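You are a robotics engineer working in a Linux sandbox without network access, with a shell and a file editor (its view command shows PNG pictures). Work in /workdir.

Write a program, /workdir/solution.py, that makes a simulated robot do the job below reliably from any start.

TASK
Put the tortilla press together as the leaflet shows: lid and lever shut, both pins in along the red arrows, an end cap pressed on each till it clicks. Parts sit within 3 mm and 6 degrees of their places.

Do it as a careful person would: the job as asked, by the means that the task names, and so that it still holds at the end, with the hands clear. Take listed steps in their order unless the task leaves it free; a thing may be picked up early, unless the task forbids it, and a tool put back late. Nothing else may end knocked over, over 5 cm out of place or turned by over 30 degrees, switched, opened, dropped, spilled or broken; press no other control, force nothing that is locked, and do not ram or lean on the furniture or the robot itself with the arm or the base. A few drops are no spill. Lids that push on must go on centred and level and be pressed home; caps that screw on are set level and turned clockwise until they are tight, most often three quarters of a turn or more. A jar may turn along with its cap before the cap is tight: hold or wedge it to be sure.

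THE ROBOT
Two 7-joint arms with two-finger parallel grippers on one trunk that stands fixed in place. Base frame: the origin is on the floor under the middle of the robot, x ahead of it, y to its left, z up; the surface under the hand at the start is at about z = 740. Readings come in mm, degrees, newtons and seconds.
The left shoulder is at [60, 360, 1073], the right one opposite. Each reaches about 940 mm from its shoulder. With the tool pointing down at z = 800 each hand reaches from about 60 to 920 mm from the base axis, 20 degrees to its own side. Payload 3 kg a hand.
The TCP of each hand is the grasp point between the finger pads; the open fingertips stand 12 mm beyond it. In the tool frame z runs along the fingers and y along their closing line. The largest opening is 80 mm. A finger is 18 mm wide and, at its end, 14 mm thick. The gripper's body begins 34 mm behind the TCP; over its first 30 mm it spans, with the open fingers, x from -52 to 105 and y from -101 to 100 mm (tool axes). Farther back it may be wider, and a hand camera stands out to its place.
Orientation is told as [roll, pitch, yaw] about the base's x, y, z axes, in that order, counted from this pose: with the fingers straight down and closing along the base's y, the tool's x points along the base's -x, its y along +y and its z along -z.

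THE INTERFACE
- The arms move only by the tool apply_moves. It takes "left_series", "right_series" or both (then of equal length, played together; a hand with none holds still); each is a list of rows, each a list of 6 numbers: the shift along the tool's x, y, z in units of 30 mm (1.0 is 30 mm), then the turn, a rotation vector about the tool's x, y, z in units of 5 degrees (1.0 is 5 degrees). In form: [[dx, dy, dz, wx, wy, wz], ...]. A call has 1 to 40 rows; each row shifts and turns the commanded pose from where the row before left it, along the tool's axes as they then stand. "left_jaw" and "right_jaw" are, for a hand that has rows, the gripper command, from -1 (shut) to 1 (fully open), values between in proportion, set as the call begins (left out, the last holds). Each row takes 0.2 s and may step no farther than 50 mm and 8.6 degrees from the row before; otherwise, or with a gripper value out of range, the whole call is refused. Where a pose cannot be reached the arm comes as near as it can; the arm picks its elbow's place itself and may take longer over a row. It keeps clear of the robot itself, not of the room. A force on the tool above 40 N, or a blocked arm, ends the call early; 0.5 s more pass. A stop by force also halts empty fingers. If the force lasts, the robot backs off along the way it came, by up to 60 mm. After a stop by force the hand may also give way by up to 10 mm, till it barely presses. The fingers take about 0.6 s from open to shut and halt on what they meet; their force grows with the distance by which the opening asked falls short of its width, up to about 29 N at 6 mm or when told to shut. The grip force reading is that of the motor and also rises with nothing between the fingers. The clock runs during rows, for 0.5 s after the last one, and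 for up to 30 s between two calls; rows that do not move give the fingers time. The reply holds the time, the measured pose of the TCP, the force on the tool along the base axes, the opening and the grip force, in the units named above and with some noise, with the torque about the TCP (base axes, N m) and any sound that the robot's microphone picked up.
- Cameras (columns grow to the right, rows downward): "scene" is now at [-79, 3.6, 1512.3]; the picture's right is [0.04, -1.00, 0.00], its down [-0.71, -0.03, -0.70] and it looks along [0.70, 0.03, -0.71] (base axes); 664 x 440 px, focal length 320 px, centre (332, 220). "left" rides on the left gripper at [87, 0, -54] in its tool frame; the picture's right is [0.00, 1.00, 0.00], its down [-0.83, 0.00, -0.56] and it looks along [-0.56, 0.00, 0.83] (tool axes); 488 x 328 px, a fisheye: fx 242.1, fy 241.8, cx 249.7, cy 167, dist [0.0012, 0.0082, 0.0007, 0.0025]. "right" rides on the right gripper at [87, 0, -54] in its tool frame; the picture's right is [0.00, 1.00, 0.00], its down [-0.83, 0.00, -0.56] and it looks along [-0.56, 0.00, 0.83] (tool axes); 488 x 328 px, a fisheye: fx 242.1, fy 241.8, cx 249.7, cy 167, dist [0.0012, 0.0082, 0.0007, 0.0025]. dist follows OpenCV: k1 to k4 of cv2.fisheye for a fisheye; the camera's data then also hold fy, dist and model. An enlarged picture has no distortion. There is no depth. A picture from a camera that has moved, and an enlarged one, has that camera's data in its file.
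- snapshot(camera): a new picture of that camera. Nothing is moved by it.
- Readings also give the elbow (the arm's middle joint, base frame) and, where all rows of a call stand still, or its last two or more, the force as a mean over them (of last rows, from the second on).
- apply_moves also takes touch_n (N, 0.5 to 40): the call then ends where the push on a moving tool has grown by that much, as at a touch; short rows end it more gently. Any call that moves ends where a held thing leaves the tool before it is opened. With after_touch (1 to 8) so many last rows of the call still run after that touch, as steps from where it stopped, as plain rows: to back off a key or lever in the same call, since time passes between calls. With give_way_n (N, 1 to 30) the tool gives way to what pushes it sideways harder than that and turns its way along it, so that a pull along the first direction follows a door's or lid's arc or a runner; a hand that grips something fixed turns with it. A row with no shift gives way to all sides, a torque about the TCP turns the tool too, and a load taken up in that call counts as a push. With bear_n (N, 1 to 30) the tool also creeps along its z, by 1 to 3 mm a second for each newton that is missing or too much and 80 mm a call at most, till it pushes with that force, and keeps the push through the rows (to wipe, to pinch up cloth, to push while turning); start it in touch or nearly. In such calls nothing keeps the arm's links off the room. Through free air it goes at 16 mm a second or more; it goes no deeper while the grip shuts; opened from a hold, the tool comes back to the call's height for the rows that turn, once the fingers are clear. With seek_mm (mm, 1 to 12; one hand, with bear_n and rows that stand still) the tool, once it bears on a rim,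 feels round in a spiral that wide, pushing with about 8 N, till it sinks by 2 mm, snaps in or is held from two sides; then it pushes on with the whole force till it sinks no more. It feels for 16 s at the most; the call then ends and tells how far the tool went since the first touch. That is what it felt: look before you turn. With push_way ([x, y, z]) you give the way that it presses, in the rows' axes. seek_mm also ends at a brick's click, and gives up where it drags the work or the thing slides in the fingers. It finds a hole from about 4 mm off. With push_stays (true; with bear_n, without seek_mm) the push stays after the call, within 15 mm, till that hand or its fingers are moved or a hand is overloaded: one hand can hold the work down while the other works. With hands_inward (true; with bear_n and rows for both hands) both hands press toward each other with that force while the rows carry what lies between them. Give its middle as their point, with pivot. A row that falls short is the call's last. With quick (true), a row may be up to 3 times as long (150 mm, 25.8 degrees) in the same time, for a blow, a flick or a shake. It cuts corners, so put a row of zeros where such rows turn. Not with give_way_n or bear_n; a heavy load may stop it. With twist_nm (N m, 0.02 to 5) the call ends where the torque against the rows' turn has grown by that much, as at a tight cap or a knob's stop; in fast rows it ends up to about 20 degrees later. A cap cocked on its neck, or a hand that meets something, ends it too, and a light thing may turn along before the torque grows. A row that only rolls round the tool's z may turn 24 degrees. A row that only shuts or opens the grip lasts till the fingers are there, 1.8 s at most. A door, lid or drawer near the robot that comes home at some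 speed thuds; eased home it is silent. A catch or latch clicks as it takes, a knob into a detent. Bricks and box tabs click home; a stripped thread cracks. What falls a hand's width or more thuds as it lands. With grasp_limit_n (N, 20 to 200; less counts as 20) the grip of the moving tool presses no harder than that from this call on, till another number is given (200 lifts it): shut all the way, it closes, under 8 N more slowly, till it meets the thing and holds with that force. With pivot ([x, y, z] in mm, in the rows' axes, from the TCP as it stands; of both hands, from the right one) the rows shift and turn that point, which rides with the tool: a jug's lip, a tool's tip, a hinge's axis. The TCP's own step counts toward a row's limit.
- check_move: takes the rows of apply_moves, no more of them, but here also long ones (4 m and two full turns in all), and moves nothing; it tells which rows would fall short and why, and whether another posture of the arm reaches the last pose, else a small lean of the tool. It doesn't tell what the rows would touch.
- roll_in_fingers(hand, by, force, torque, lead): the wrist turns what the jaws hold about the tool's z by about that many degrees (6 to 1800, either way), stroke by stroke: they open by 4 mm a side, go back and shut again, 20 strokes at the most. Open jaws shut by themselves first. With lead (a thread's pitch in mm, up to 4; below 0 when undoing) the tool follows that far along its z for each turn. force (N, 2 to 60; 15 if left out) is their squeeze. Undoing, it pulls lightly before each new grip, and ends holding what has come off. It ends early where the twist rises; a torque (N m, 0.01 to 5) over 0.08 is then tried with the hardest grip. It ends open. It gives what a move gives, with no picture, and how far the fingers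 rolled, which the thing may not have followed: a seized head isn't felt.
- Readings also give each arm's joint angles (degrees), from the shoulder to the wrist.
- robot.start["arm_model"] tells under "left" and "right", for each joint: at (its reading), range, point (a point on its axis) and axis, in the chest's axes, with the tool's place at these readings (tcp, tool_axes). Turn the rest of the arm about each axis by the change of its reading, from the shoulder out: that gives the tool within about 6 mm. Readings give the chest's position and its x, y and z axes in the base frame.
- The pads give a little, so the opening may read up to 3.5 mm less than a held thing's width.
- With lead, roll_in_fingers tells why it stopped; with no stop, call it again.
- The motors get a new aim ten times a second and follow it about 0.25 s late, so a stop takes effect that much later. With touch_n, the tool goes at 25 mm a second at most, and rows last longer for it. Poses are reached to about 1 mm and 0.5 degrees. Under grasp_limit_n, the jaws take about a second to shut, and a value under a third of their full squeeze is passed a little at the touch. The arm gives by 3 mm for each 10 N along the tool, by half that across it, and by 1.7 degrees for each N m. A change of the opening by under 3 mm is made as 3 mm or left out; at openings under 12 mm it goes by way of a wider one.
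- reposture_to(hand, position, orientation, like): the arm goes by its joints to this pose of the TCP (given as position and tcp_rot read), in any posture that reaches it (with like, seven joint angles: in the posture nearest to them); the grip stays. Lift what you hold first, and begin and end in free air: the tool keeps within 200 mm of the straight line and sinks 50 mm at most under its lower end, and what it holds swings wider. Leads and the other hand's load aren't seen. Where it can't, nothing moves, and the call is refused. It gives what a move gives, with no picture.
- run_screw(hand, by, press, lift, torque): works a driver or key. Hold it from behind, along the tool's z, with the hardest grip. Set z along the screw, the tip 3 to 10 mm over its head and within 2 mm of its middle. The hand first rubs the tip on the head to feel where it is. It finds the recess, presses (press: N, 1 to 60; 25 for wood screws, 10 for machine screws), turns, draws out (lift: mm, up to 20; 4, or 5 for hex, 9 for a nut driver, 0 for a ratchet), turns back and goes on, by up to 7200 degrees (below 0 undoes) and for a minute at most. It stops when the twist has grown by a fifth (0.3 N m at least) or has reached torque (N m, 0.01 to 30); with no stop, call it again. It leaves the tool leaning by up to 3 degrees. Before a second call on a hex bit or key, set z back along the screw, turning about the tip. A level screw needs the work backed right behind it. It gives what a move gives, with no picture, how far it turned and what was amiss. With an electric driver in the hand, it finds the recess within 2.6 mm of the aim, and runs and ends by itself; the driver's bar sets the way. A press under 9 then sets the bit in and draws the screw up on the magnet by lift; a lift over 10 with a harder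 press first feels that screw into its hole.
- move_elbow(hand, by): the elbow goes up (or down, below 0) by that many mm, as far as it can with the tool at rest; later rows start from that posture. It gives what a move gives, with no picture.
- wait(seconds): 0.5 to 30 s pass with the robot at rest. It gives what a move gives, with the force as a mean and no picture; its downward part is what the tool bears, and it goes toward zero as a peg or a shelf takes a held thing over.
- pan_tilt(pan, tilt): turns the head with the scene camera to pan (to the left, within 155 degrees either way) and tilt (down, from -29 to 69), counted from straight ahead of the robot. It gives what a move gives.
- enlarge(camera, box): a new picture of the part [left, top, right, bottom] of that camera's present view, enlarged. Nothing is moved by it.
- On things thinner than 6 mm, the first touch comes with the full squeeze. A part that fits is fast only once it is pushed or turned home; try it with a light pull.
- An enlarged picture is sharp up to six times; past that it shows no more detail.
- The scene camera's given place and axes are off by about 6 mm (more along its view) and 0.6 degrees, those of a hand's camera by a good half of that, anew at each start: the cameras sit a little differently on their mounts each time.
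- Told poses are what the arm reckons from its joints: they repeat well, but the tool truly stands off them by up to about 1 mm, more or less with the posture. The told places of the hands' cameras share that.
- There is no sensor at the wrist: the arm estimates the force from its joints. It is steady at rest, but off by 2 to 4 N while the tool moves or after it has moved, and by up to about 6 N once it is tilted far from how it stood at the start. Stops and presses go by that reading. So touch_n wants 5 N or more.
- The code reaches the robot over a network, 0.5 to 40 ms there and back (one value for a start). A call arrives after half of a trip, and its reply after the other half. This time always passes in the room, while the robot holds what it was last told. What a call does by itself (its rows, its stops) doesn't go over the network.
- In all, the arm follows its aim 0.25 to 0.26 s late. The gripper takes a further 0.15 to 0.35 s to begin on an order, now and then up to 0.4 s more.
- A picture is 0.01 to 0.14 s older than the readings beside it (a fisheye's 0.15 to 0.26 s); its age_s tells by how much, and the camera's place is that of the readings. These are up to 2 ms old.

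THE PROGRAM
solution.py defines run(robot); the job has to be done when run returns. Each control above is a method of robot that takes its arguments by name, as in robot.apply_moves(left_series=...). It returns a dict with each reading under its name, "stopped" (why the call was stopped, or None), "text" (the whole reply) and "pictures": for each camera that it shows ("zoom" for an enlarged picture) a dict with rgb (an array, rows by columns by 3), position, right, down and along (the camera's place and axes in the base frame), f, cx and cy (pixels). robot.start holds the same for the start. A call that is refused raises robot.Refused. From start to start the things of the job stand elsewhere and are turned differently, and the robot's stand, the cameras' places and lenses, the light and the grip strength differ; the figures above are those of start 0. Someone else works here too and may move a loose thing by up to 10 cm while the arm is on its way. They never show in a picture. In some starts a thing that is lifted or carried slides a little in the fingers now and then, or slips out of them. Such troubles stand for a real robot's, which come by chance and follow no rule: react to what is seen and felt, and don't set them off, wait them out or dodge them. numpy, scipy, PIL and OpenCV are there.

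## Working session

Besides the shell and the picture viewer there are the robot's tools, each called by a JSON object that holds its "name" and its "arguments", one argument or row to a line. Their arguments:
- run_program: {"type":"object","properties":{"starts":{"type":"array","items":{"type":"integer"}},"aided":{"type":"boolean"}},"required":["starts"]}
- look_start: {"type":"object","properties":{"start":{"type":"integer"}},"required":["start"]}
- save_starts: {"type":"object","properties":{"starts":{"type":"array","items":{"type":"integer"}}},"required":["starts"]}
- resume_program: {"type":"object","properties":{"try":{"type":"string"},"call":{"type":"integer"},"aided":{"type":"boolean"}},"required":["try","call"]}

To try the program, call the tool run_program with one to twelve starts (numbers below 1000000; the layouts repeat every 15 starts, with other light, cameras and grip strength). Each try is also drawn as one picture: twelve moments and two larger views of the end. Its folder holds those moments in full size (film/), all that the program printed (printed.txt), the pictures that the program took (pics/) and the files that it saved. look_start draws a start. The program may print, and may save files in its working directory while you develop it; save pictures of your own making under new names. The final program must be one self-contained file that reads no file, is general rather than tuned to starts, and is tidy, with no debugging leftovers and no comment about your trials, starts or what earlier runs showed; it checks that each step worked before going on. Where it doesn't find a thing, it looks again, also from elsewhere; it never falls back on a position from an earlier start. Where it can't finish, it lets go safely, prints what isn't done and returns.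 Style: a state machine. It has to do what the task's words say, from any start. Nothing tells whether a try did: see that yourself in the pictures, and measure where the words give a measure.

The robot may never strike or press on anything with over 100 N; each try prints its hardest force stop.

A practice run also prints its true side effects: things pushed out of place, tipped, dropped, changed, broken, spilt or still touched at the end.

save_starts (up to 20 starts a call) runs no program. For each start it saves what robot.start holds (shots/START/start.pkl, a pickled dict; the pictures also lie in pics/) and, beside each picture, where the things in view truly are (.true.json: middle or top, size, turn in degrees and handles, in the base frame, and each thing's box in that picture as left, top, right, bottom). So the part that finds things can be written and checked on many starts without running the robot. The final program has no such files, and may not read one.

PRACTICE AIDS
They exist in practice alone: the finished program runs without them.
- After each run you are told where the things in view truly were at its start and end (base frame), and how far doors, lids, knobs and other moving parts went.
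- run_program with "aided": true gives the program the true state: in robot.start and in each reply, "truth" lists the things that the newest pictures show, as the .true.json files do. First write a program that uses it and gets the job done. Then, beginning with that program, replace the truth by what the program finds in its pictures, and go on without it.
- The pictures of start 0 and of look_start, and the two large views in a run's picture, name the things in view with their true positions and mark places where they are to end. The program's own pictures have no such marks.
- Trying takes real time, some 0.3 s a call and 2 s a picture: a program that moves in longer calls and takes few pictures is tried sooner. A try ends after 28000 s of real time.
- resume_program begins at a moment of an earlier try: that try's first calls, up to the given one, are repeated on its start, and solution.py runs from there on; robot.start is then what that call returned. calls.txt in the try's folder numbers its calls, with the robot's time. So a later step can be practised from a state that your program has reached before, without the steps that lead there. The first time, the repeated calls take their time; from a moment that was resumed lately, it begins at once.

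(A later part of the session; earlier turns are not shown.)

```bash
cd /workdir && cat exp/lib0.py exp/e7.py exp/e8.py exp/e9.py exp/t3.py exp/t4.py tools/dev.py tools/top.py
```

```text
import numpy as np, time, pickle, os
from scipy.spatial.transform import Rotation as Rot
R0=np.diag([-1.,1,-1])
def rpy(r,p,y): return Rot.from_euler('xyz',[r,p,y],degrees=True).as_matrix()@R0
def rz(a): return Rot.from_euler('z',a,degrees=True).as_matrix()
def ry(a): return Rot.from_euler('y',a,degrees=True).as_matrix()
def rx(a): return Rot.from_euler('x',a,degrees=True).as_matrix()
def to_rpy(R): return Rot.from_matrix(R@R0.T).as_euler('xyz',degrees=True)
CAM=np.array([87,0,-54.]); CR=np.array([[0,1,0],[-.8274,0,-.5616],[-.5616,0,.8274]]).T
class B:
    def __init__(s,robot):
        s.r=robot; s.s=dict(robot.start); s.log=[]; s.cmd={h:s.pose(h) for h in ('left','right')}
    def up(s,r):
        s.s.update(r); s.last=r; return r
    def pose(s,h): return np.array(s.s[h+'_position'],float), rpy(*s.s[h+'_tcp_rot'])
    def rows(s,h,p,R,step=40,ang=7,n=None,frm=None):
        p0,Ra=frm or s.cmd[h]
        w=Rot.from_matrix(Ra.T@R).as_rotvec()
        n=n or max(1,int(np.ceil(max(np.linalg.norm(p-p0)/step,np.degrees(np.linalg.norm(w))/ang))))
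        out=[]
        for k in range(n):
            Rk=Ra@Rot.from_rotvec(w*k/n).as_matrix()
            out.append(list(map(float,np.r_[Rk.T@(p-p0)/n/30,np.degrees(w)/n/5])))
        return out
    def move(s,h,p,R=None,jaw=None,step=40,ang=7,**kw):
        p=np.array(p,float)
        if R is None: R=s.cmd[h][1]
        rows=s.rows(h,p,R,step,ang)
        while rows:
            a={h+'_series':rows[:40]}; rows=rows[40:]
            if jaw is not None: a[h+'_jaw']=jaw
            t=time.time()
            r=s.up(s.r.apply_moves(**a,**kw))
            if r['stopped']: break
        q,Q=s.pose(h); s.cmd[h]=(q,Q) if r['stopped'] or np.linalg.norm(q-p)>12 else (p,R)
        print(h,'->',p.round(1),to_rpy(R).round(1),'err',(q-p).round(1),round(np.degrees(Rot.from_matrix(Q.T@R).magnitude()),1),'F',r[h+'_contact_force'],'T',r[h+'_wrist_torque'],'open',r[h+'_opening'],r[h+'_finger_force'],'stop',r['stopped'],{k:v for k,v in r.items() if not k.startswith(('left_','right_','chest','head','text','truth','pictures','left joints','right joints','stop','clock'))} or '')
        return r
    def jaw(s,h,mm,n=4,**kw):
        r=s.up(s.r.apply_moves(**{h+'_series':[[0]*6]*n,h+'_jaw':mm/40-1},**kw))
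        print(h,'jaw',mm,r[h+'_opening'],r[h+'_finger_force'],r[h+'_contact_force'],r['stopped']); return r
    def campose(s,h):
        p,R=s.pose(h); return p+R@CAM, R@CR
    def zoom(s,h,P,rad,tag=''):
        P=np.array(P,float)
        if h=='scene':
            c=s.scene; d=P-c['position']; v=np.array([d@c['right'],d@c['down'],d@c['along']])
            u=np.array([c['cx'],c['cy']])+c['f']*v[:2]/v[2]; hw=c['f']*rad/v[2]; W,H=664,440
        else:
            c,C=s.campose(h); v=C.T@(P-c); th=np.arctan2(np.hypot(*v[:2]),v[2])
            u=np.array([249.7,167])+242*th*v[:2]/max(1e-9,np.hypot(*v[:2])); hw=242*np.arctan(rad/np.linalg.norm(v)); W,H=488,328
        box=[max(0,u[0]-hw),max(0,u[1]-hw),min(W,u[0]+hw),min(H,u[1]+hw)]
        t=time.time()
        r=s.r.enlarge(camera=h,box=[int(round(x)) for x in box])
        z=r['pictures']['zoom']; z=dict(z); z['tag']=tag; z['hand']=h; z['truth']=r.get('truth')
        if h!='scene': z['tool']=s.pose(h); z['opening']=s.s[h+'_opening']
        s.log.append(z)
        return z
    def save(s,name):
        pickle.dump(s.log,open(name,'wb'))
    def truth(s,name):
        return [t for t in s.r.start['truth'] if t['name']==name]
    def look(s,h,P,dist,yaw,pitch=0,roll=0):
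        R=rz(yaw)@ry(pitch)@rx(roll)@R0
        c=np.array(P,float)-dist*(R@CR[:,2])
        return s.move(h,c-R@CAM,R)

def tool(axis_yaw,theta,cam_top):
    return rz(axis_yaw)@ry(-theta)@(rz(180) if cam_top else np.eye(3))@R0
def tr(b,cam='scene',skip=('rest','lever','leaf')):
    r=b.r.snapshot(camera=cam)
    print('   ',[(t['name'][-4:],t['centre'],t['yaw'],t['tilt']) for t in r['truth'] if not any(k in t['name'] for k in skip)])
    return r['truth']
def hd(a): return np.array([np.cos(np.radians(a)),np.sin(np.radians(a)),0])
def both(b,dl,dr,n=2):
    a={}
    for h,d in (('left',dl),('right',dr)):
        p,R=b.cmd[h]; a[h+'_series']=b.rows(h,p+d,R,n=n)+[[0]*6]*2; b.cmd[h]=(p+d,R)
    r=b.up(b.r.apply_moves(**a))
    print('both',r['left_position'],r['left_contact_force'],r['right_position'],r['right_contact_force'],r['left_opening'],r['stopped'],{k:v for k,v in r.items() if not k.startswith(('left_','right_','chest','head','text','truth','pictures','left joints','right joints','stop','clock'))})
    return r
def run(robot):
    import builtins
    b=B(robot); b.scene=robot.start['pictures']['scene']
    out=builtins.print; builtins.print=lambda *a,**k:None
    W=lambda: b.up(robot.wait(seconds=.6))
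    b.move('left',[480,520,1050],R0); b.move('right',[480,-500,1050],R0); W()
    c=b.scene
    for y in (-290,80,450):
        d=np.array([740,y,760])-c['position']; v=np.array([d@c['right'],d@c['down'],d@c['along']])
        u=np.array([c['cx'],c['cy']])+c['f']*v[:2]/v[2]; hw=c['f']*320/v[2]; hh=hw*440/664
        r=robot.enlarge(camera='scene',box=[u[0]-hw,u[1]-hh,u[0]+hw,u[1]+hh])
        z=dict(r['pictures']['zoom']); z.update(tag='survey',hand='scene',truth=r['truth']); b.log.append(z)
    base=np.array(b.truth('press base')[0]['centre'])
    for h,s in (('left',1),('right',-1)):
        p,R=b.pose(h)
        b.zoom(h,p+R@[0,44,3],20,'pad'); b.zoom(h,p+R@[0,-44,3],20,'pad')
        b.jaw(h,30); W(); b.zoom(h,p+R@[0,0,3],34,'pad'); b.jaw(h,80)
        for dist,yaw,pitch in ((400,-10*s,0),(270,-30*s,-5),(300,-70*s,0)):
            b.look(h,base,dist,yaw,pitch); W(); b.zoom(h,base,130,'base')
        if h=='left': b.move(h,[480,520*s,1050],R0)
    builtins.print=out
    pickle.dump(dict(log=b.log,start={k:v for k,v in robot.start.items() if k!='pictures'}),open('e7.pkl','wb'))
def run(robot):
    b=B(robot)
    W=lambda: b.up(robot.wait(seconds=.6))
    c=np.array([773,83,740.])+rz(-74)@[0,1,0]; yaw=-74
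    g=lambda c,yaw:(c+rz(yaw)@[0,-100.4,66],rz(yaw+90)@R0)
    p,R=g(c,yaw)
    b.move('left',p+[0,0,80],R); b.move('left',p,R,step=15); b.jaw('left',0,6)
    c2=np.array([640,70,740.]); 
    p,R=g(c2,-90); b.move('left',p,R,step=8,ang=2)
    b.jaw('left',80); b.move('left',p+[0,0,100],R)
    L=np.array([762.,366,740]); A=rz(-139.4)
    p=L+A@[0,12,27]; R=rz(-49.4)@R0
    b.move('left',p+[0,0,100],R,jaw=0); T=tr(b)
    b.move('left',p,R,step=15); b.jaw('left',0,6)
    b.move('left',p+[0,0,80],R,step=15)
    t=[t for t in T if t['name']=='press base'][0]; c2=np.array([*t['centre'][:2],740.])+rz(t['yaw'])@[0,1,0]
    p=c2+rz(t['yaw'])@[0,12,55]; R=rz(t['yaw']+90)@R0
    b.move('left',p+[0,0,50],R)
    b.move('left',p+[0,0,-1],R,step=3,touch_n=8); b.jaw('left',40); b.move('left',p+[0,0,100],R)
    H=c2+rz(t['yaw'])@[0,98,43]
    b.jaw('left',80)
    b.look('left',H+[0,-30,0],270,-25,-30); tr(b)
    d=hd(107); p=np.array([781,-113,770.])-d*(24.5+6)+[0,0,3]; R=tool(107,0,False)
    b.move('right',p+[0,0,60],R,jaw=0)
    b.move('right',p,R,step=15); b.jaw('right',0,6)
    b.move('right',p+[0,0,60],R,step=15)
    R=tool(90,0,False); home=H+[0,-24-6,3]
    b.move('right',home+[0,-70,50],R); b.move('right',home+[0,-68,0],R,step=15); W(); b.zoom('right',H+[0,-50,0],40,'pinhole'); b.zoom('left',H+[0,-40,0],65,'side'); tr(b)
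    for y in (-56,-46,-30,-15,-8):
        b.move('right',home+[0,y,0],R,step=3)
    W(); b.zoom('left',H+[0,-20,0],55,'side'); tr(b)
    b.jaw('right',30); b.move('right',home+[0,-40,10],R); W();  b.zoom('left',H+[0,-20,0],55,'side'); tr(b)
    print(H)
    b.save('e8.pkl')
def run(robot):
    b=B(robot)
    W=lambda: b.up(robot.wait(seconds=.6))
    H=np.array([739,70,783.])
    R=tool(90,25,False); back=H+[0,-36-13.3,2]
    b.move('right',back+[0,-25,0],R); b.jaw('right',0)
    for y in (-10,-3,0):
        b.move('right',back+[0,y,0],R,step=3)
    W(); b.zoom('left',H+[0,-20,0],55,'side'); tr(b)
    d=hd(-101); p=np.array([574,327,769.])-d*7.5+[0,0,10]; R=tool(-101,35,True)
    b.move('left',p+[0,0,120],R,jaw=-.2)
    b.move('left',p,R,step=15); b.jaw('left',0,6)
    b.move('left',p+[0,0,60],R,step=15); W(); b.zoom('left',p+[0,0,55],24,'capheld'); tr(b)
    R=tool(-90,35,True); hc=H+[0,24+15.5,10]
    b.move('left',hc+[0,20,50],R); b.move('left',hc+[0,18,0],R,step=15); W(); b.zoom('left',H+[0,30,0],35,'caphole'); b.zoom('right',H+[0,0,0],60,'back')
    b.move('left',hc+[0,7,0],R,step=2)
    for k in range(12):
        r=both(b,np.array([0,-1.5,0]),np.array([0,1.5 if abs(b.s['left_contact_force'][1])>4 else 0,0]))
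        if 'click' in r['text'] or r['stopped']: break
    print(r['text'])
    W(); b.zoom('left',H+[0,20,0],35,'capon'); tr(b)
    b.jaw('left',32); b.move('left',b.cmd['left'][0]+[0,20,40]);b.move('right',b.cmd['right'][0]+[0,-20,40]); W(); b.zoom('left',H+[0,10,0],45,'capon'); tr(b)
    b.save('e9.pkl')
exec(open('/workdir/tools/dev.py').read())
np.set_printoptions(precision=2,suppress=True,linewidth=150)
MOUNT=Pose([86.6,0,-53.7],np.array([[0,1,0],[-.8274,0,-.5616],[-.5616,0,.8274]]).T)
A=[];B=[]
for s in range(15):
    D=pickle.load(open('data/e7_%d.pkl'%s,'rb')); E=D['log']
    t=[t for t in D['start']['truth'] if t['name']=='press base'][0]
    for h in ('left','right'):
        cam=Camera(3,.4); p0=Pose([*t['centre'][:2],740],rz(t['yaw']))@Pose([0,1,0])
        V=[View(z,cam) for z in E if z['hand']==h and z['tag']=='base']
        base=Guess(BASE,p0,[5,5,1,.1,.1,3],V)
        fit(V,[base],cameras=[cam],reaches=(8,6,4,2.5,1.5,1)); s0=base.support
        Z=[z for z in E if z['hand']==h and z['tag']=='pad']; PV=[View(z,cam) for z in Z]; tool=PV[2].told@MOUNT.inv
        g=Guess(pads_shape(Z[2]['opening']),tool,[2,2,2,.01,.01,.01]); fit(PV[2:],[g],reaches=(4,3,2,1.5,1,.6))
        g2=Guess(pads_shape(Z[0]['opening']),PV[0].told@MOUNT.inv@tool.inv@g.pose,[2,2,2,.01,.01,.01]); fit(PV[:2],[g2],reaches=(2,1.5,1,.6))
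        A.append(np.r_[(tool.inv@g.pose).p,((PV[0].told@MOUNT.inv).inv@g2.pose).p,g2.support])
        G=[base,Guess(g.shape,tool,[.01]*6,PV[2:]),Guess(g2.shape,PV[0].told@MOUNT.inv,[.01]*6,PV[:2])]
        fit(V+PV,G,cameras=[cam],reaches=(4,2.5,1.5,1,.6))
        B.append(np.r_[base.pose.p-p0.p,(p0.inv@base.pose).yaw,base.support-s0,G[1].support,G[2].support,cam.pose.p,turn_vector(cam.pose.R)])
for A in (A,B): A=np.array(A); print(A.mean(0)); print(A.std(0)); print(A.min(0))
exec(open('/workdir/tools/dev.py').read())
np.set_printoptions(precision=2,suppress=True,linewidth=170)
ims=[]
for s in map(int,sys.argv[1:]):
    D=pickle.load(open('data/e7_%d.pkl'%s,'rb')); E=D['log']; T=D['start']['truth']
    v=View(stitched([z for z in E if z['tag']=='survey']),Camera(6,.6)); W=World(); o=''; t0=time.time()
    for th in [W.table]+W.things:
        t=time.time(); ok=W.find(th,v,W.haunts(th)); f,g=W.trace
        e=min([norm((np.array(x['centre'])-th.middle)[:2]) for x in T if x['name'].endswith(th.name)] or [0]) if ok else -1
        o+=' %s %.2f/%.2f e%d'%(th.name[:5],f[0][0] if f else 0,g.score if g else 0,e)
        if th is W.lever and ok: o+='(z%.1f)'%th.pose.R[2,2]
    print(s,'%.0fs'%(time.time()-t0),o)
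    ims.append(overlay(v,W.bodies()+([W.table.body] if W.table.place else []),1.0))
sheet(ims[:3],1)
import pickle,glob,time,sys,os
for f in sorted(glob.glob('/workdir/src/*.py')):
    if os.path.basename(f)[:2]<=os.environ.get('UPTO','99'): exec(compile(open(f).read(),f,'exec'))
def overlay(view,things,sc=1.0,col=None):
    im=cv2.resize(view.rgb,None,fx=sc,fy=sc,interpolation=cv2.INTER_CUBIC)
    for shape,pose in things:
        P,T,w=shape.outline(pose.inv(view.pose.p)); P=pose(P)
        ok=view.pose.inv(P)[:,2]>5
        for u,ww in zip((view.project(P[ok])+.5)*sc-.5,w[ok]):
            if abs(u).max()<5000: cv2.circle(im,(int(u[0]*16),int(u[1]*16)),13,col or ((0,255,0) if ww>.5 else (0,160,255)),-1,cv2.LINE_AA,4)
    return im
def sheet(ims,cols,out='/workdir/v/a.png'):
    h=max(i.shape[0] for i in ims); w=max(i.shape[1] for i in ims)
    ims=[cv2.copyMakeBorder(i,0,h-i.shape[0],0,w-i.shape[1],0) for i in ims]
    while len(ims)%cols: ims.append(ims[0]*0)
    cv2.imwrite(out,np.vstack([np.hstack(ims[i:i+cols]) for i in range(0,len(ims),cols)])[...,::-1])
import pickle,cv2,numpy as np,sys
ims=[]
for s in map(int,sys.argv[1:]):
    d=pickle.load(open('data/e7_%d.pkl'%s,'rb'))
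    st=pickle.load(open('shots/%d/start.pkl'%s,'rb'))['pictures']['scene']
    g=2.5; xs=np.arange(1250,350,-g); ys=np.arange(850,-800,-g); Y,X=np.meshgrid(ys,xs)
    P=np.stack([X,Y,0*X+740],-1); out=np.zeros(X.shape+(3,),np.uint8)
    for z in [st]+[l for l in d['log'] if l['tag']=='survey']:
        v=(P-z['position'])@np.c_[z['right'],z['down'],z['along']]
        u=(z['cx']+z['f']*v[...,0]/v[...,2]-.5).astype('f4'); w=(z['cy']+z['f']*v[...,1]/v[...,2]-.5).astype('f4')
        ok=(u>0)&(u<663)&(w>0)&(w<439); out[ok]=cv2.remap(z['rgb'],u,w,cv2.INTER_LINEAR)[ok]
    for x in range(400,1300,100): cv2.putText(out,'-%d'%x,(0,int((1250-x)/g)+4),0,.35,(255,255,0))
    for y in range(-700,900,100): cv2.putText(out,'|%d'%(y//100),(int((850-y)/g)-2,355),0,.35,(255,255,0))
    cv2.putText(out,str(s),(50,20),0,.7,(0,255,0),2); ims.append(out)
cv2.imwrite('v/a.png',np.vstack([np.hstack(ims[i:i+3]) for i in range(0,len(ims),3)])[...,::-1])
```

View /workdir/start0/pics/000_scene.png

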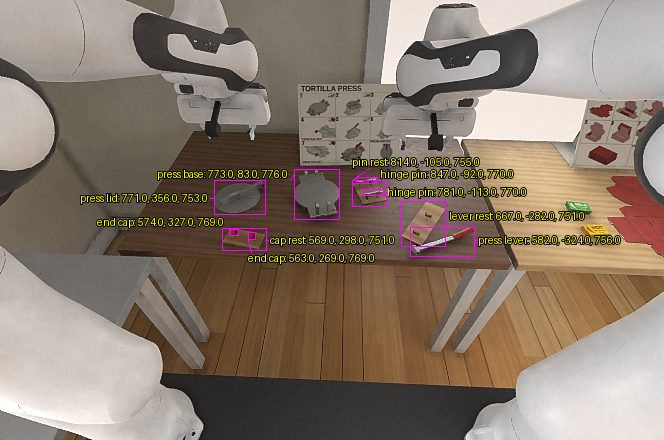

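```bash
cd /workdir && python3 exp/t4.py 1 2 4 5 6 7 8 10 11 12 13 14
```

```text
1 3s  table 0.51/0.73 e0 leafl 0.36/0.84 e0 base 0.59/0.73 e6 lid 0.77/0.73 e9 lever 0.68/0.71 e10(z1.0) lever 0.63/0.75 e10 pin r 0.57/0.72 e10 cap r 0.65/0.72 e7 pin 0.54/0.78 e11 pin 0.52/0.76 e11 cap 0.78/0.84 e6 cap 0.78/0.83 e5
2 3s  table 0.39/0.68 e0 leafl 0.41/0.71 e0 base 0.63/0.70 e4 lid 0.71/0.72 e11 lever 0.73/0.75 e3(z1.0) lever 0.62/0.70 e8 pin r 0.62/0.64 e6 cap r 0.63/0.65 e13 pin 0.65/0.83 e8 pin 0.59/0.68 e7 cap 0.78/0.86 e16 cap 0.74/0.85 e18
4 3s  table 0.36/0.66 e0 leafl 0.39/0.74 e0 base 0.61/0.66 e23 lid 0.72/0.69 e20 lever 0.67/0.83 e32(z1.0) lever 0.73/0.71 e29 pin r 0.55/0.63 e29 cap r 0.70/0.69 e23 pin 0.63/0.78 e26 pin 0.63/0.75 e26 cap 0.73/0.83 e27 cap 0.68/0.79 e28
5 3s  table 0.42/0.56 e0 leafl 0.41/0.82 e0 base 0.61/0.70 e9 lid 0.72/0.78 e9 lever 0.68/0.77 e21(z1.0) lever 0.68/0.77 e14 pin r 0.61/0.53 e15 cap r 0.71/0.76 e10 pin 0.68/0.80 e13 pin 0.66/0.78 e14 cap 0.71/0.82 e11 cap 0.71/0.81 e11
6 3s  table 0.45/0.75 e0 leafl 0.34/0.83 e0 base 0.62/0.73 e11 lid 0.78/0.74 e13 lever 0.73/0.78 e6(z1.0) lever 0.67/0.81 e13 pin r 0.60/0.71 e13 cap r 0.60/0.68 e11 pin 0.57/0.76 e12 pin 0.51/0.67 e12 cap 0.74/0.83 e9 cap 0.74/0.82 e9
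7 3s  table 0.45/0.65 e0 leafl 0.44/0.49 e0 base 0.58/0.74 e5 lid 0.78/0.85 e7 lever 0.71/0.87 e12(z1.0) lever 0.77/0.80 e8 pin r 0.61/0.62 e8 cap r 0.68/0.69 e6 pin 0.67/0.76 e9 pin 0.67/0.75 e8 cap 0.74/0.84 e7 cap 0.69/0.82 e7
8 3s  table 0.48/0.77 e0 leafl 0.42/0.80 e0 base 0.54/0.69 e10 lid 0.76/0.76 e7 lever 0.68/0.87 e15(z1.0) lever 0.65/0.65 e11 pin r 0.59/0.60 e12 cap r 0.71/0.71 e8 pin 0.64/0.78 e9 pin 0.63/0.77 e11 cap 0.69/0.84 e4 cap 0.67/0.80 e4
10 4s  table 0.51/0.76 e0 leafl 0.40/0.84 e0 base 0.61/0.71 e16 lid 0.81/0.79 e18 lever 0.74/0.84 e14(z1.0) lever 0.55/0.61 e21 pin r 0.59/0.57 e22 cap r 0.66/0.73 e16 pin 0.59/0.82 e20 pin 0.55/0.69 e18 cap 0.80/0.86 e16 cap 0.79/0.85 e16
11 3s  table 0.48/0.71 e0 leafl 0.42/0.89 e0 base 0.69/0.71 e17 lid 0.79/0.77 e19 lever 0.70/0.84 e24(z1.0) lever 0.65/0.74 e19 pin r 0.57/0.73 e17 cap r 0.68/0.75 e15 pin 0.59/0.83 e17 pin 0.56/0.80 e18 cap 0.74/0.82 e13 cap 0.74/0.80 e11
12 3s  table 0.46/0.69 e0 leafl 0.38/0.81 e0 base 0.64/0.72 e5 lid 0.75/0.78 e6 lever 0.74/0.84 e9(z1.0) lever 0.79/0.77 e7 pin r 0.63/0.66 e7 cap r 0.67/0.67 e8 pin 0.68/0.75 e8 pin 0.63/0.70 e8 cap 0.73/0.82 e13 cap 0.68/0.80 e12
13 3s  table 0.41/0.60 e0 leafl 0.43/0.76 e0 base 0.61/0.70 e10 lid 0.70/0.73 e14 lever 0.63/0.75 e7(z1.0) lever 0.64/0.68 e13 pin r 0.65/0.64 e14 cap r 0.72/0.70 e13 pin 0.61/0.78 e12 pin 0.61/0.75 e12 cap 0.71/0.86 e15 cap 0.71/0.82 e18
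14 3s  table 0.43/0.38 e0 leafl 0.43/0.84 e0 base 0.58/0.69 e11 lid 0.73/0.71 e15 lever 0.71/0.83 e11(z1.0) lever 0.63/0.68 e5 pin r 0.59/0.69 e8 cap r 0.67/0.63 e8 pin 0.57/0.78 e8 pin 0.48/0.62 e11 cap 0.77/0.86 e12 cap 0.74/0.84 e11
```

```bash
cd /workdir && python3 tools/top.py 0 1 2 3 4 5 6 7 8 >/dev/null && cp v/a.png v/top1.png && python3 tools/top.py 9 10 11 12 13 14 && cp v/a.png v/top2.png && python3 - <<'E'
import pickle
for s in range(15):
    D=pickle.load(open('data/e7_%d.pkl'%s,'rb'))
    print(s,' '.join('%s(%d,%d,%d;%d)'%(t['name'].replace('press ','').replace('hinge ','').replace('end ',''),*t['centre'],t['yaw']) for t in D['start']['truth'] if 'leaf' not in t['name']))
print(D['start'].keys()); print(D['start']['truth'][0])
E
```

```text
0 base(773,83,776;-74) lid(771,356,753;-139) lever(582,-324,756;-156) pin(781,-113,770;17) pin(847,-92,770;17) cap(574,327,769;169) cap(563,269,769;169) cap rest(569,298,751;-101) lever rest(667,-282,751;-123) pin rest(814,-105,755;-73)
1 base(695,24,776;93) lid(830,322,753;38) lever(839,-282,762;115) pin(740,-150,770;-3) pin(809,-154,770;-3) cap(649,369,769;159) cap(627,313,769;159) lever rest(743,-269,751;-98) cap rest(639,341,751;-111) pin rest(774,-155,755;-93)
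2 base(727,147,776;0) lid(764,426,753;88) lever(678,-259,760;104) pin(610,-33,770;-2) pin(680,-35,770;-2) cap(596,389,769;164) cap(579,332,769;164) cap rest(588,360,751;-106) lever rest(663,-199,751;-109) pin rest(644,-36,755;-92)
3 base(784,143,776;-97) lid(809,424,753;158) lever(801,-329,755;-37) pin(720,-69,770;2) pin(790,-66,770;2) cap(570,331,769;173) cap(562,272,769;173) cap rest(567,301,751;-97) pin rest(754,-70,755;-88) lever rest(830,-312,751;-113)
4 base(741,70,776;-94) lid(734,292,753;-175) lever(654,-312,756;-117) pin(701,-109,770;-17) pin(768,-129,770;-17) cap(569,359,769;-173) cap(577,299,769;-173) cap rest(574,329,751;-82) lever rest(710,-238,751;-87) pin rest(733,-121,755;-107)
5 base(697,47,776;86) lid(787,282,753;50) lever(830,-179,758;9) pin(653,-136,770;19) pin(720,-114,770;19) cap(580,319,769;-179) cap(581,259,769;-179) cap rest(581,289,751;-89) pin rest(687,-128,755;-71) lever rest(757,-310,751;-72)
6 base(808,80,776;-44) lid(881,397,753;71) lever(795,-360,756;-55) pin(740,-129,770;6) pin(810,-122,770;6) cap(685,375,769;163) cap(668,317,769;163) cap rest(677,346,751;-107) pin rest(775,-128,755;-84) lever rest(827,-270,751;-105)
7 base(691,65,776;90) lid(787,381,753;-63) lever(570,-357,756;26) pin(660,-152,770;27) pin(722,-119,770;27) cap(610,379,769;178) cap(608,319,769;178) cap rest(610,349,751;-92) lever rest(661,-312,751;-112) pin rest(691,-138,755;-62)
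8 base(708,105,776;-88) lid(817,413,753;65) lever(824,-191,756;172) pin(675,-180,770;32) pin(734,-142,770;32) cap(612,296,769;-175) cap(617,237,769;-175) cap rest(615,267,751;-85) pin rest(705,-163,755;-58) lever rest(733,-305,751;-102)
9 base(696,95,776;-59) lid(772,374,753;137) lever(874,-268,762;13) pin(668,-92,770;-6) pin(737,-99,770;-6) cap(591,343,769;176) cap(587,283,769;176) cap rest(590,313,751;-94) pin rest(702,-98,755;-96) lever rest(809,-276,751;-57)
10 base(727,59,776;88) lid(811,302,753;-87) lever(712,-249,762;-82) pin(654,-121,770;9) pin(723,-110,770;9) cap(650,334,769;161) cap(631,277,769;161) cap rest(642,305,751;-109) pin rest(689,-118,755;-81) lever rest(718,-280,751;-64)
11 base(724,103,776;-101) lid(791,362,753;93) lever(789,-313,765;-13) pin(712,-98,770;-8) pin(782,-108,770;-8) cap(589,351,769;-178) cap(591,291,769;-178) cap rest(591,321,751;-88) pin rest(746,-105,755;-98) lever rest(783,-266,751;-64)
12 base(699,27,776;136) lid(826,324,753;122) lever(919,-179,756;20) pin(711,-190,770;1) pin(781,-188,770;1) cap(631,292,769;176) cap(627,232,769;176) cap rest(629,262,751;-94) pin rest(746,-192,755;-89) lever rest(800,-311,751;-92)
13 base(756,115,776;91) lid(792,332,753;-120) lever(746,-267,762;58) pin(724,-33,770;-25) pin(787,-63,770;-25) cap(589,347,769;-161) cap(609,290,769;-161) cap rest(600,319,751;-71) lever rest(715,-220,751;-63) pin rest(754,-50,755;-115)
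14 base(777,219,776;-67) lid(786,520,753;163) lever(728,-235,762;-152) pin(720,37,770;-2) pin(789,34,770;-2) cap(583,310,769;165) cap(567,252,769;165) cap rest(576,281,751;-105) lever rest(803,-173,751;-70) pin rest(754,33,755;-92)
dict_keys(['stopped', 'text', 'clock', 'left_position', 'left_tcp_rot', 'left_contact_force', 'left_wrist_torque', 'left_opening', 'left_finger_force', 'left_joint angles', 'left_elbow', 'right_position', 'right_tcp_rot', 'right_contact_force', 'right_wrist_torque', 'right_opening', 'right_finger_force', 'right_joint angles', 'right_elbow', 'chest position', 'chest axes', 'head pan, tilt', 'truth', 'arm_model'])
{'name': 'press base', 'centre': [777.0, 219.0, 776.0], 'size': [160.0, 224.0, 72.0], 'yaw': -67.0, 'tilt': 0, 'foot_top_z': [740.0, 812.0]}
```

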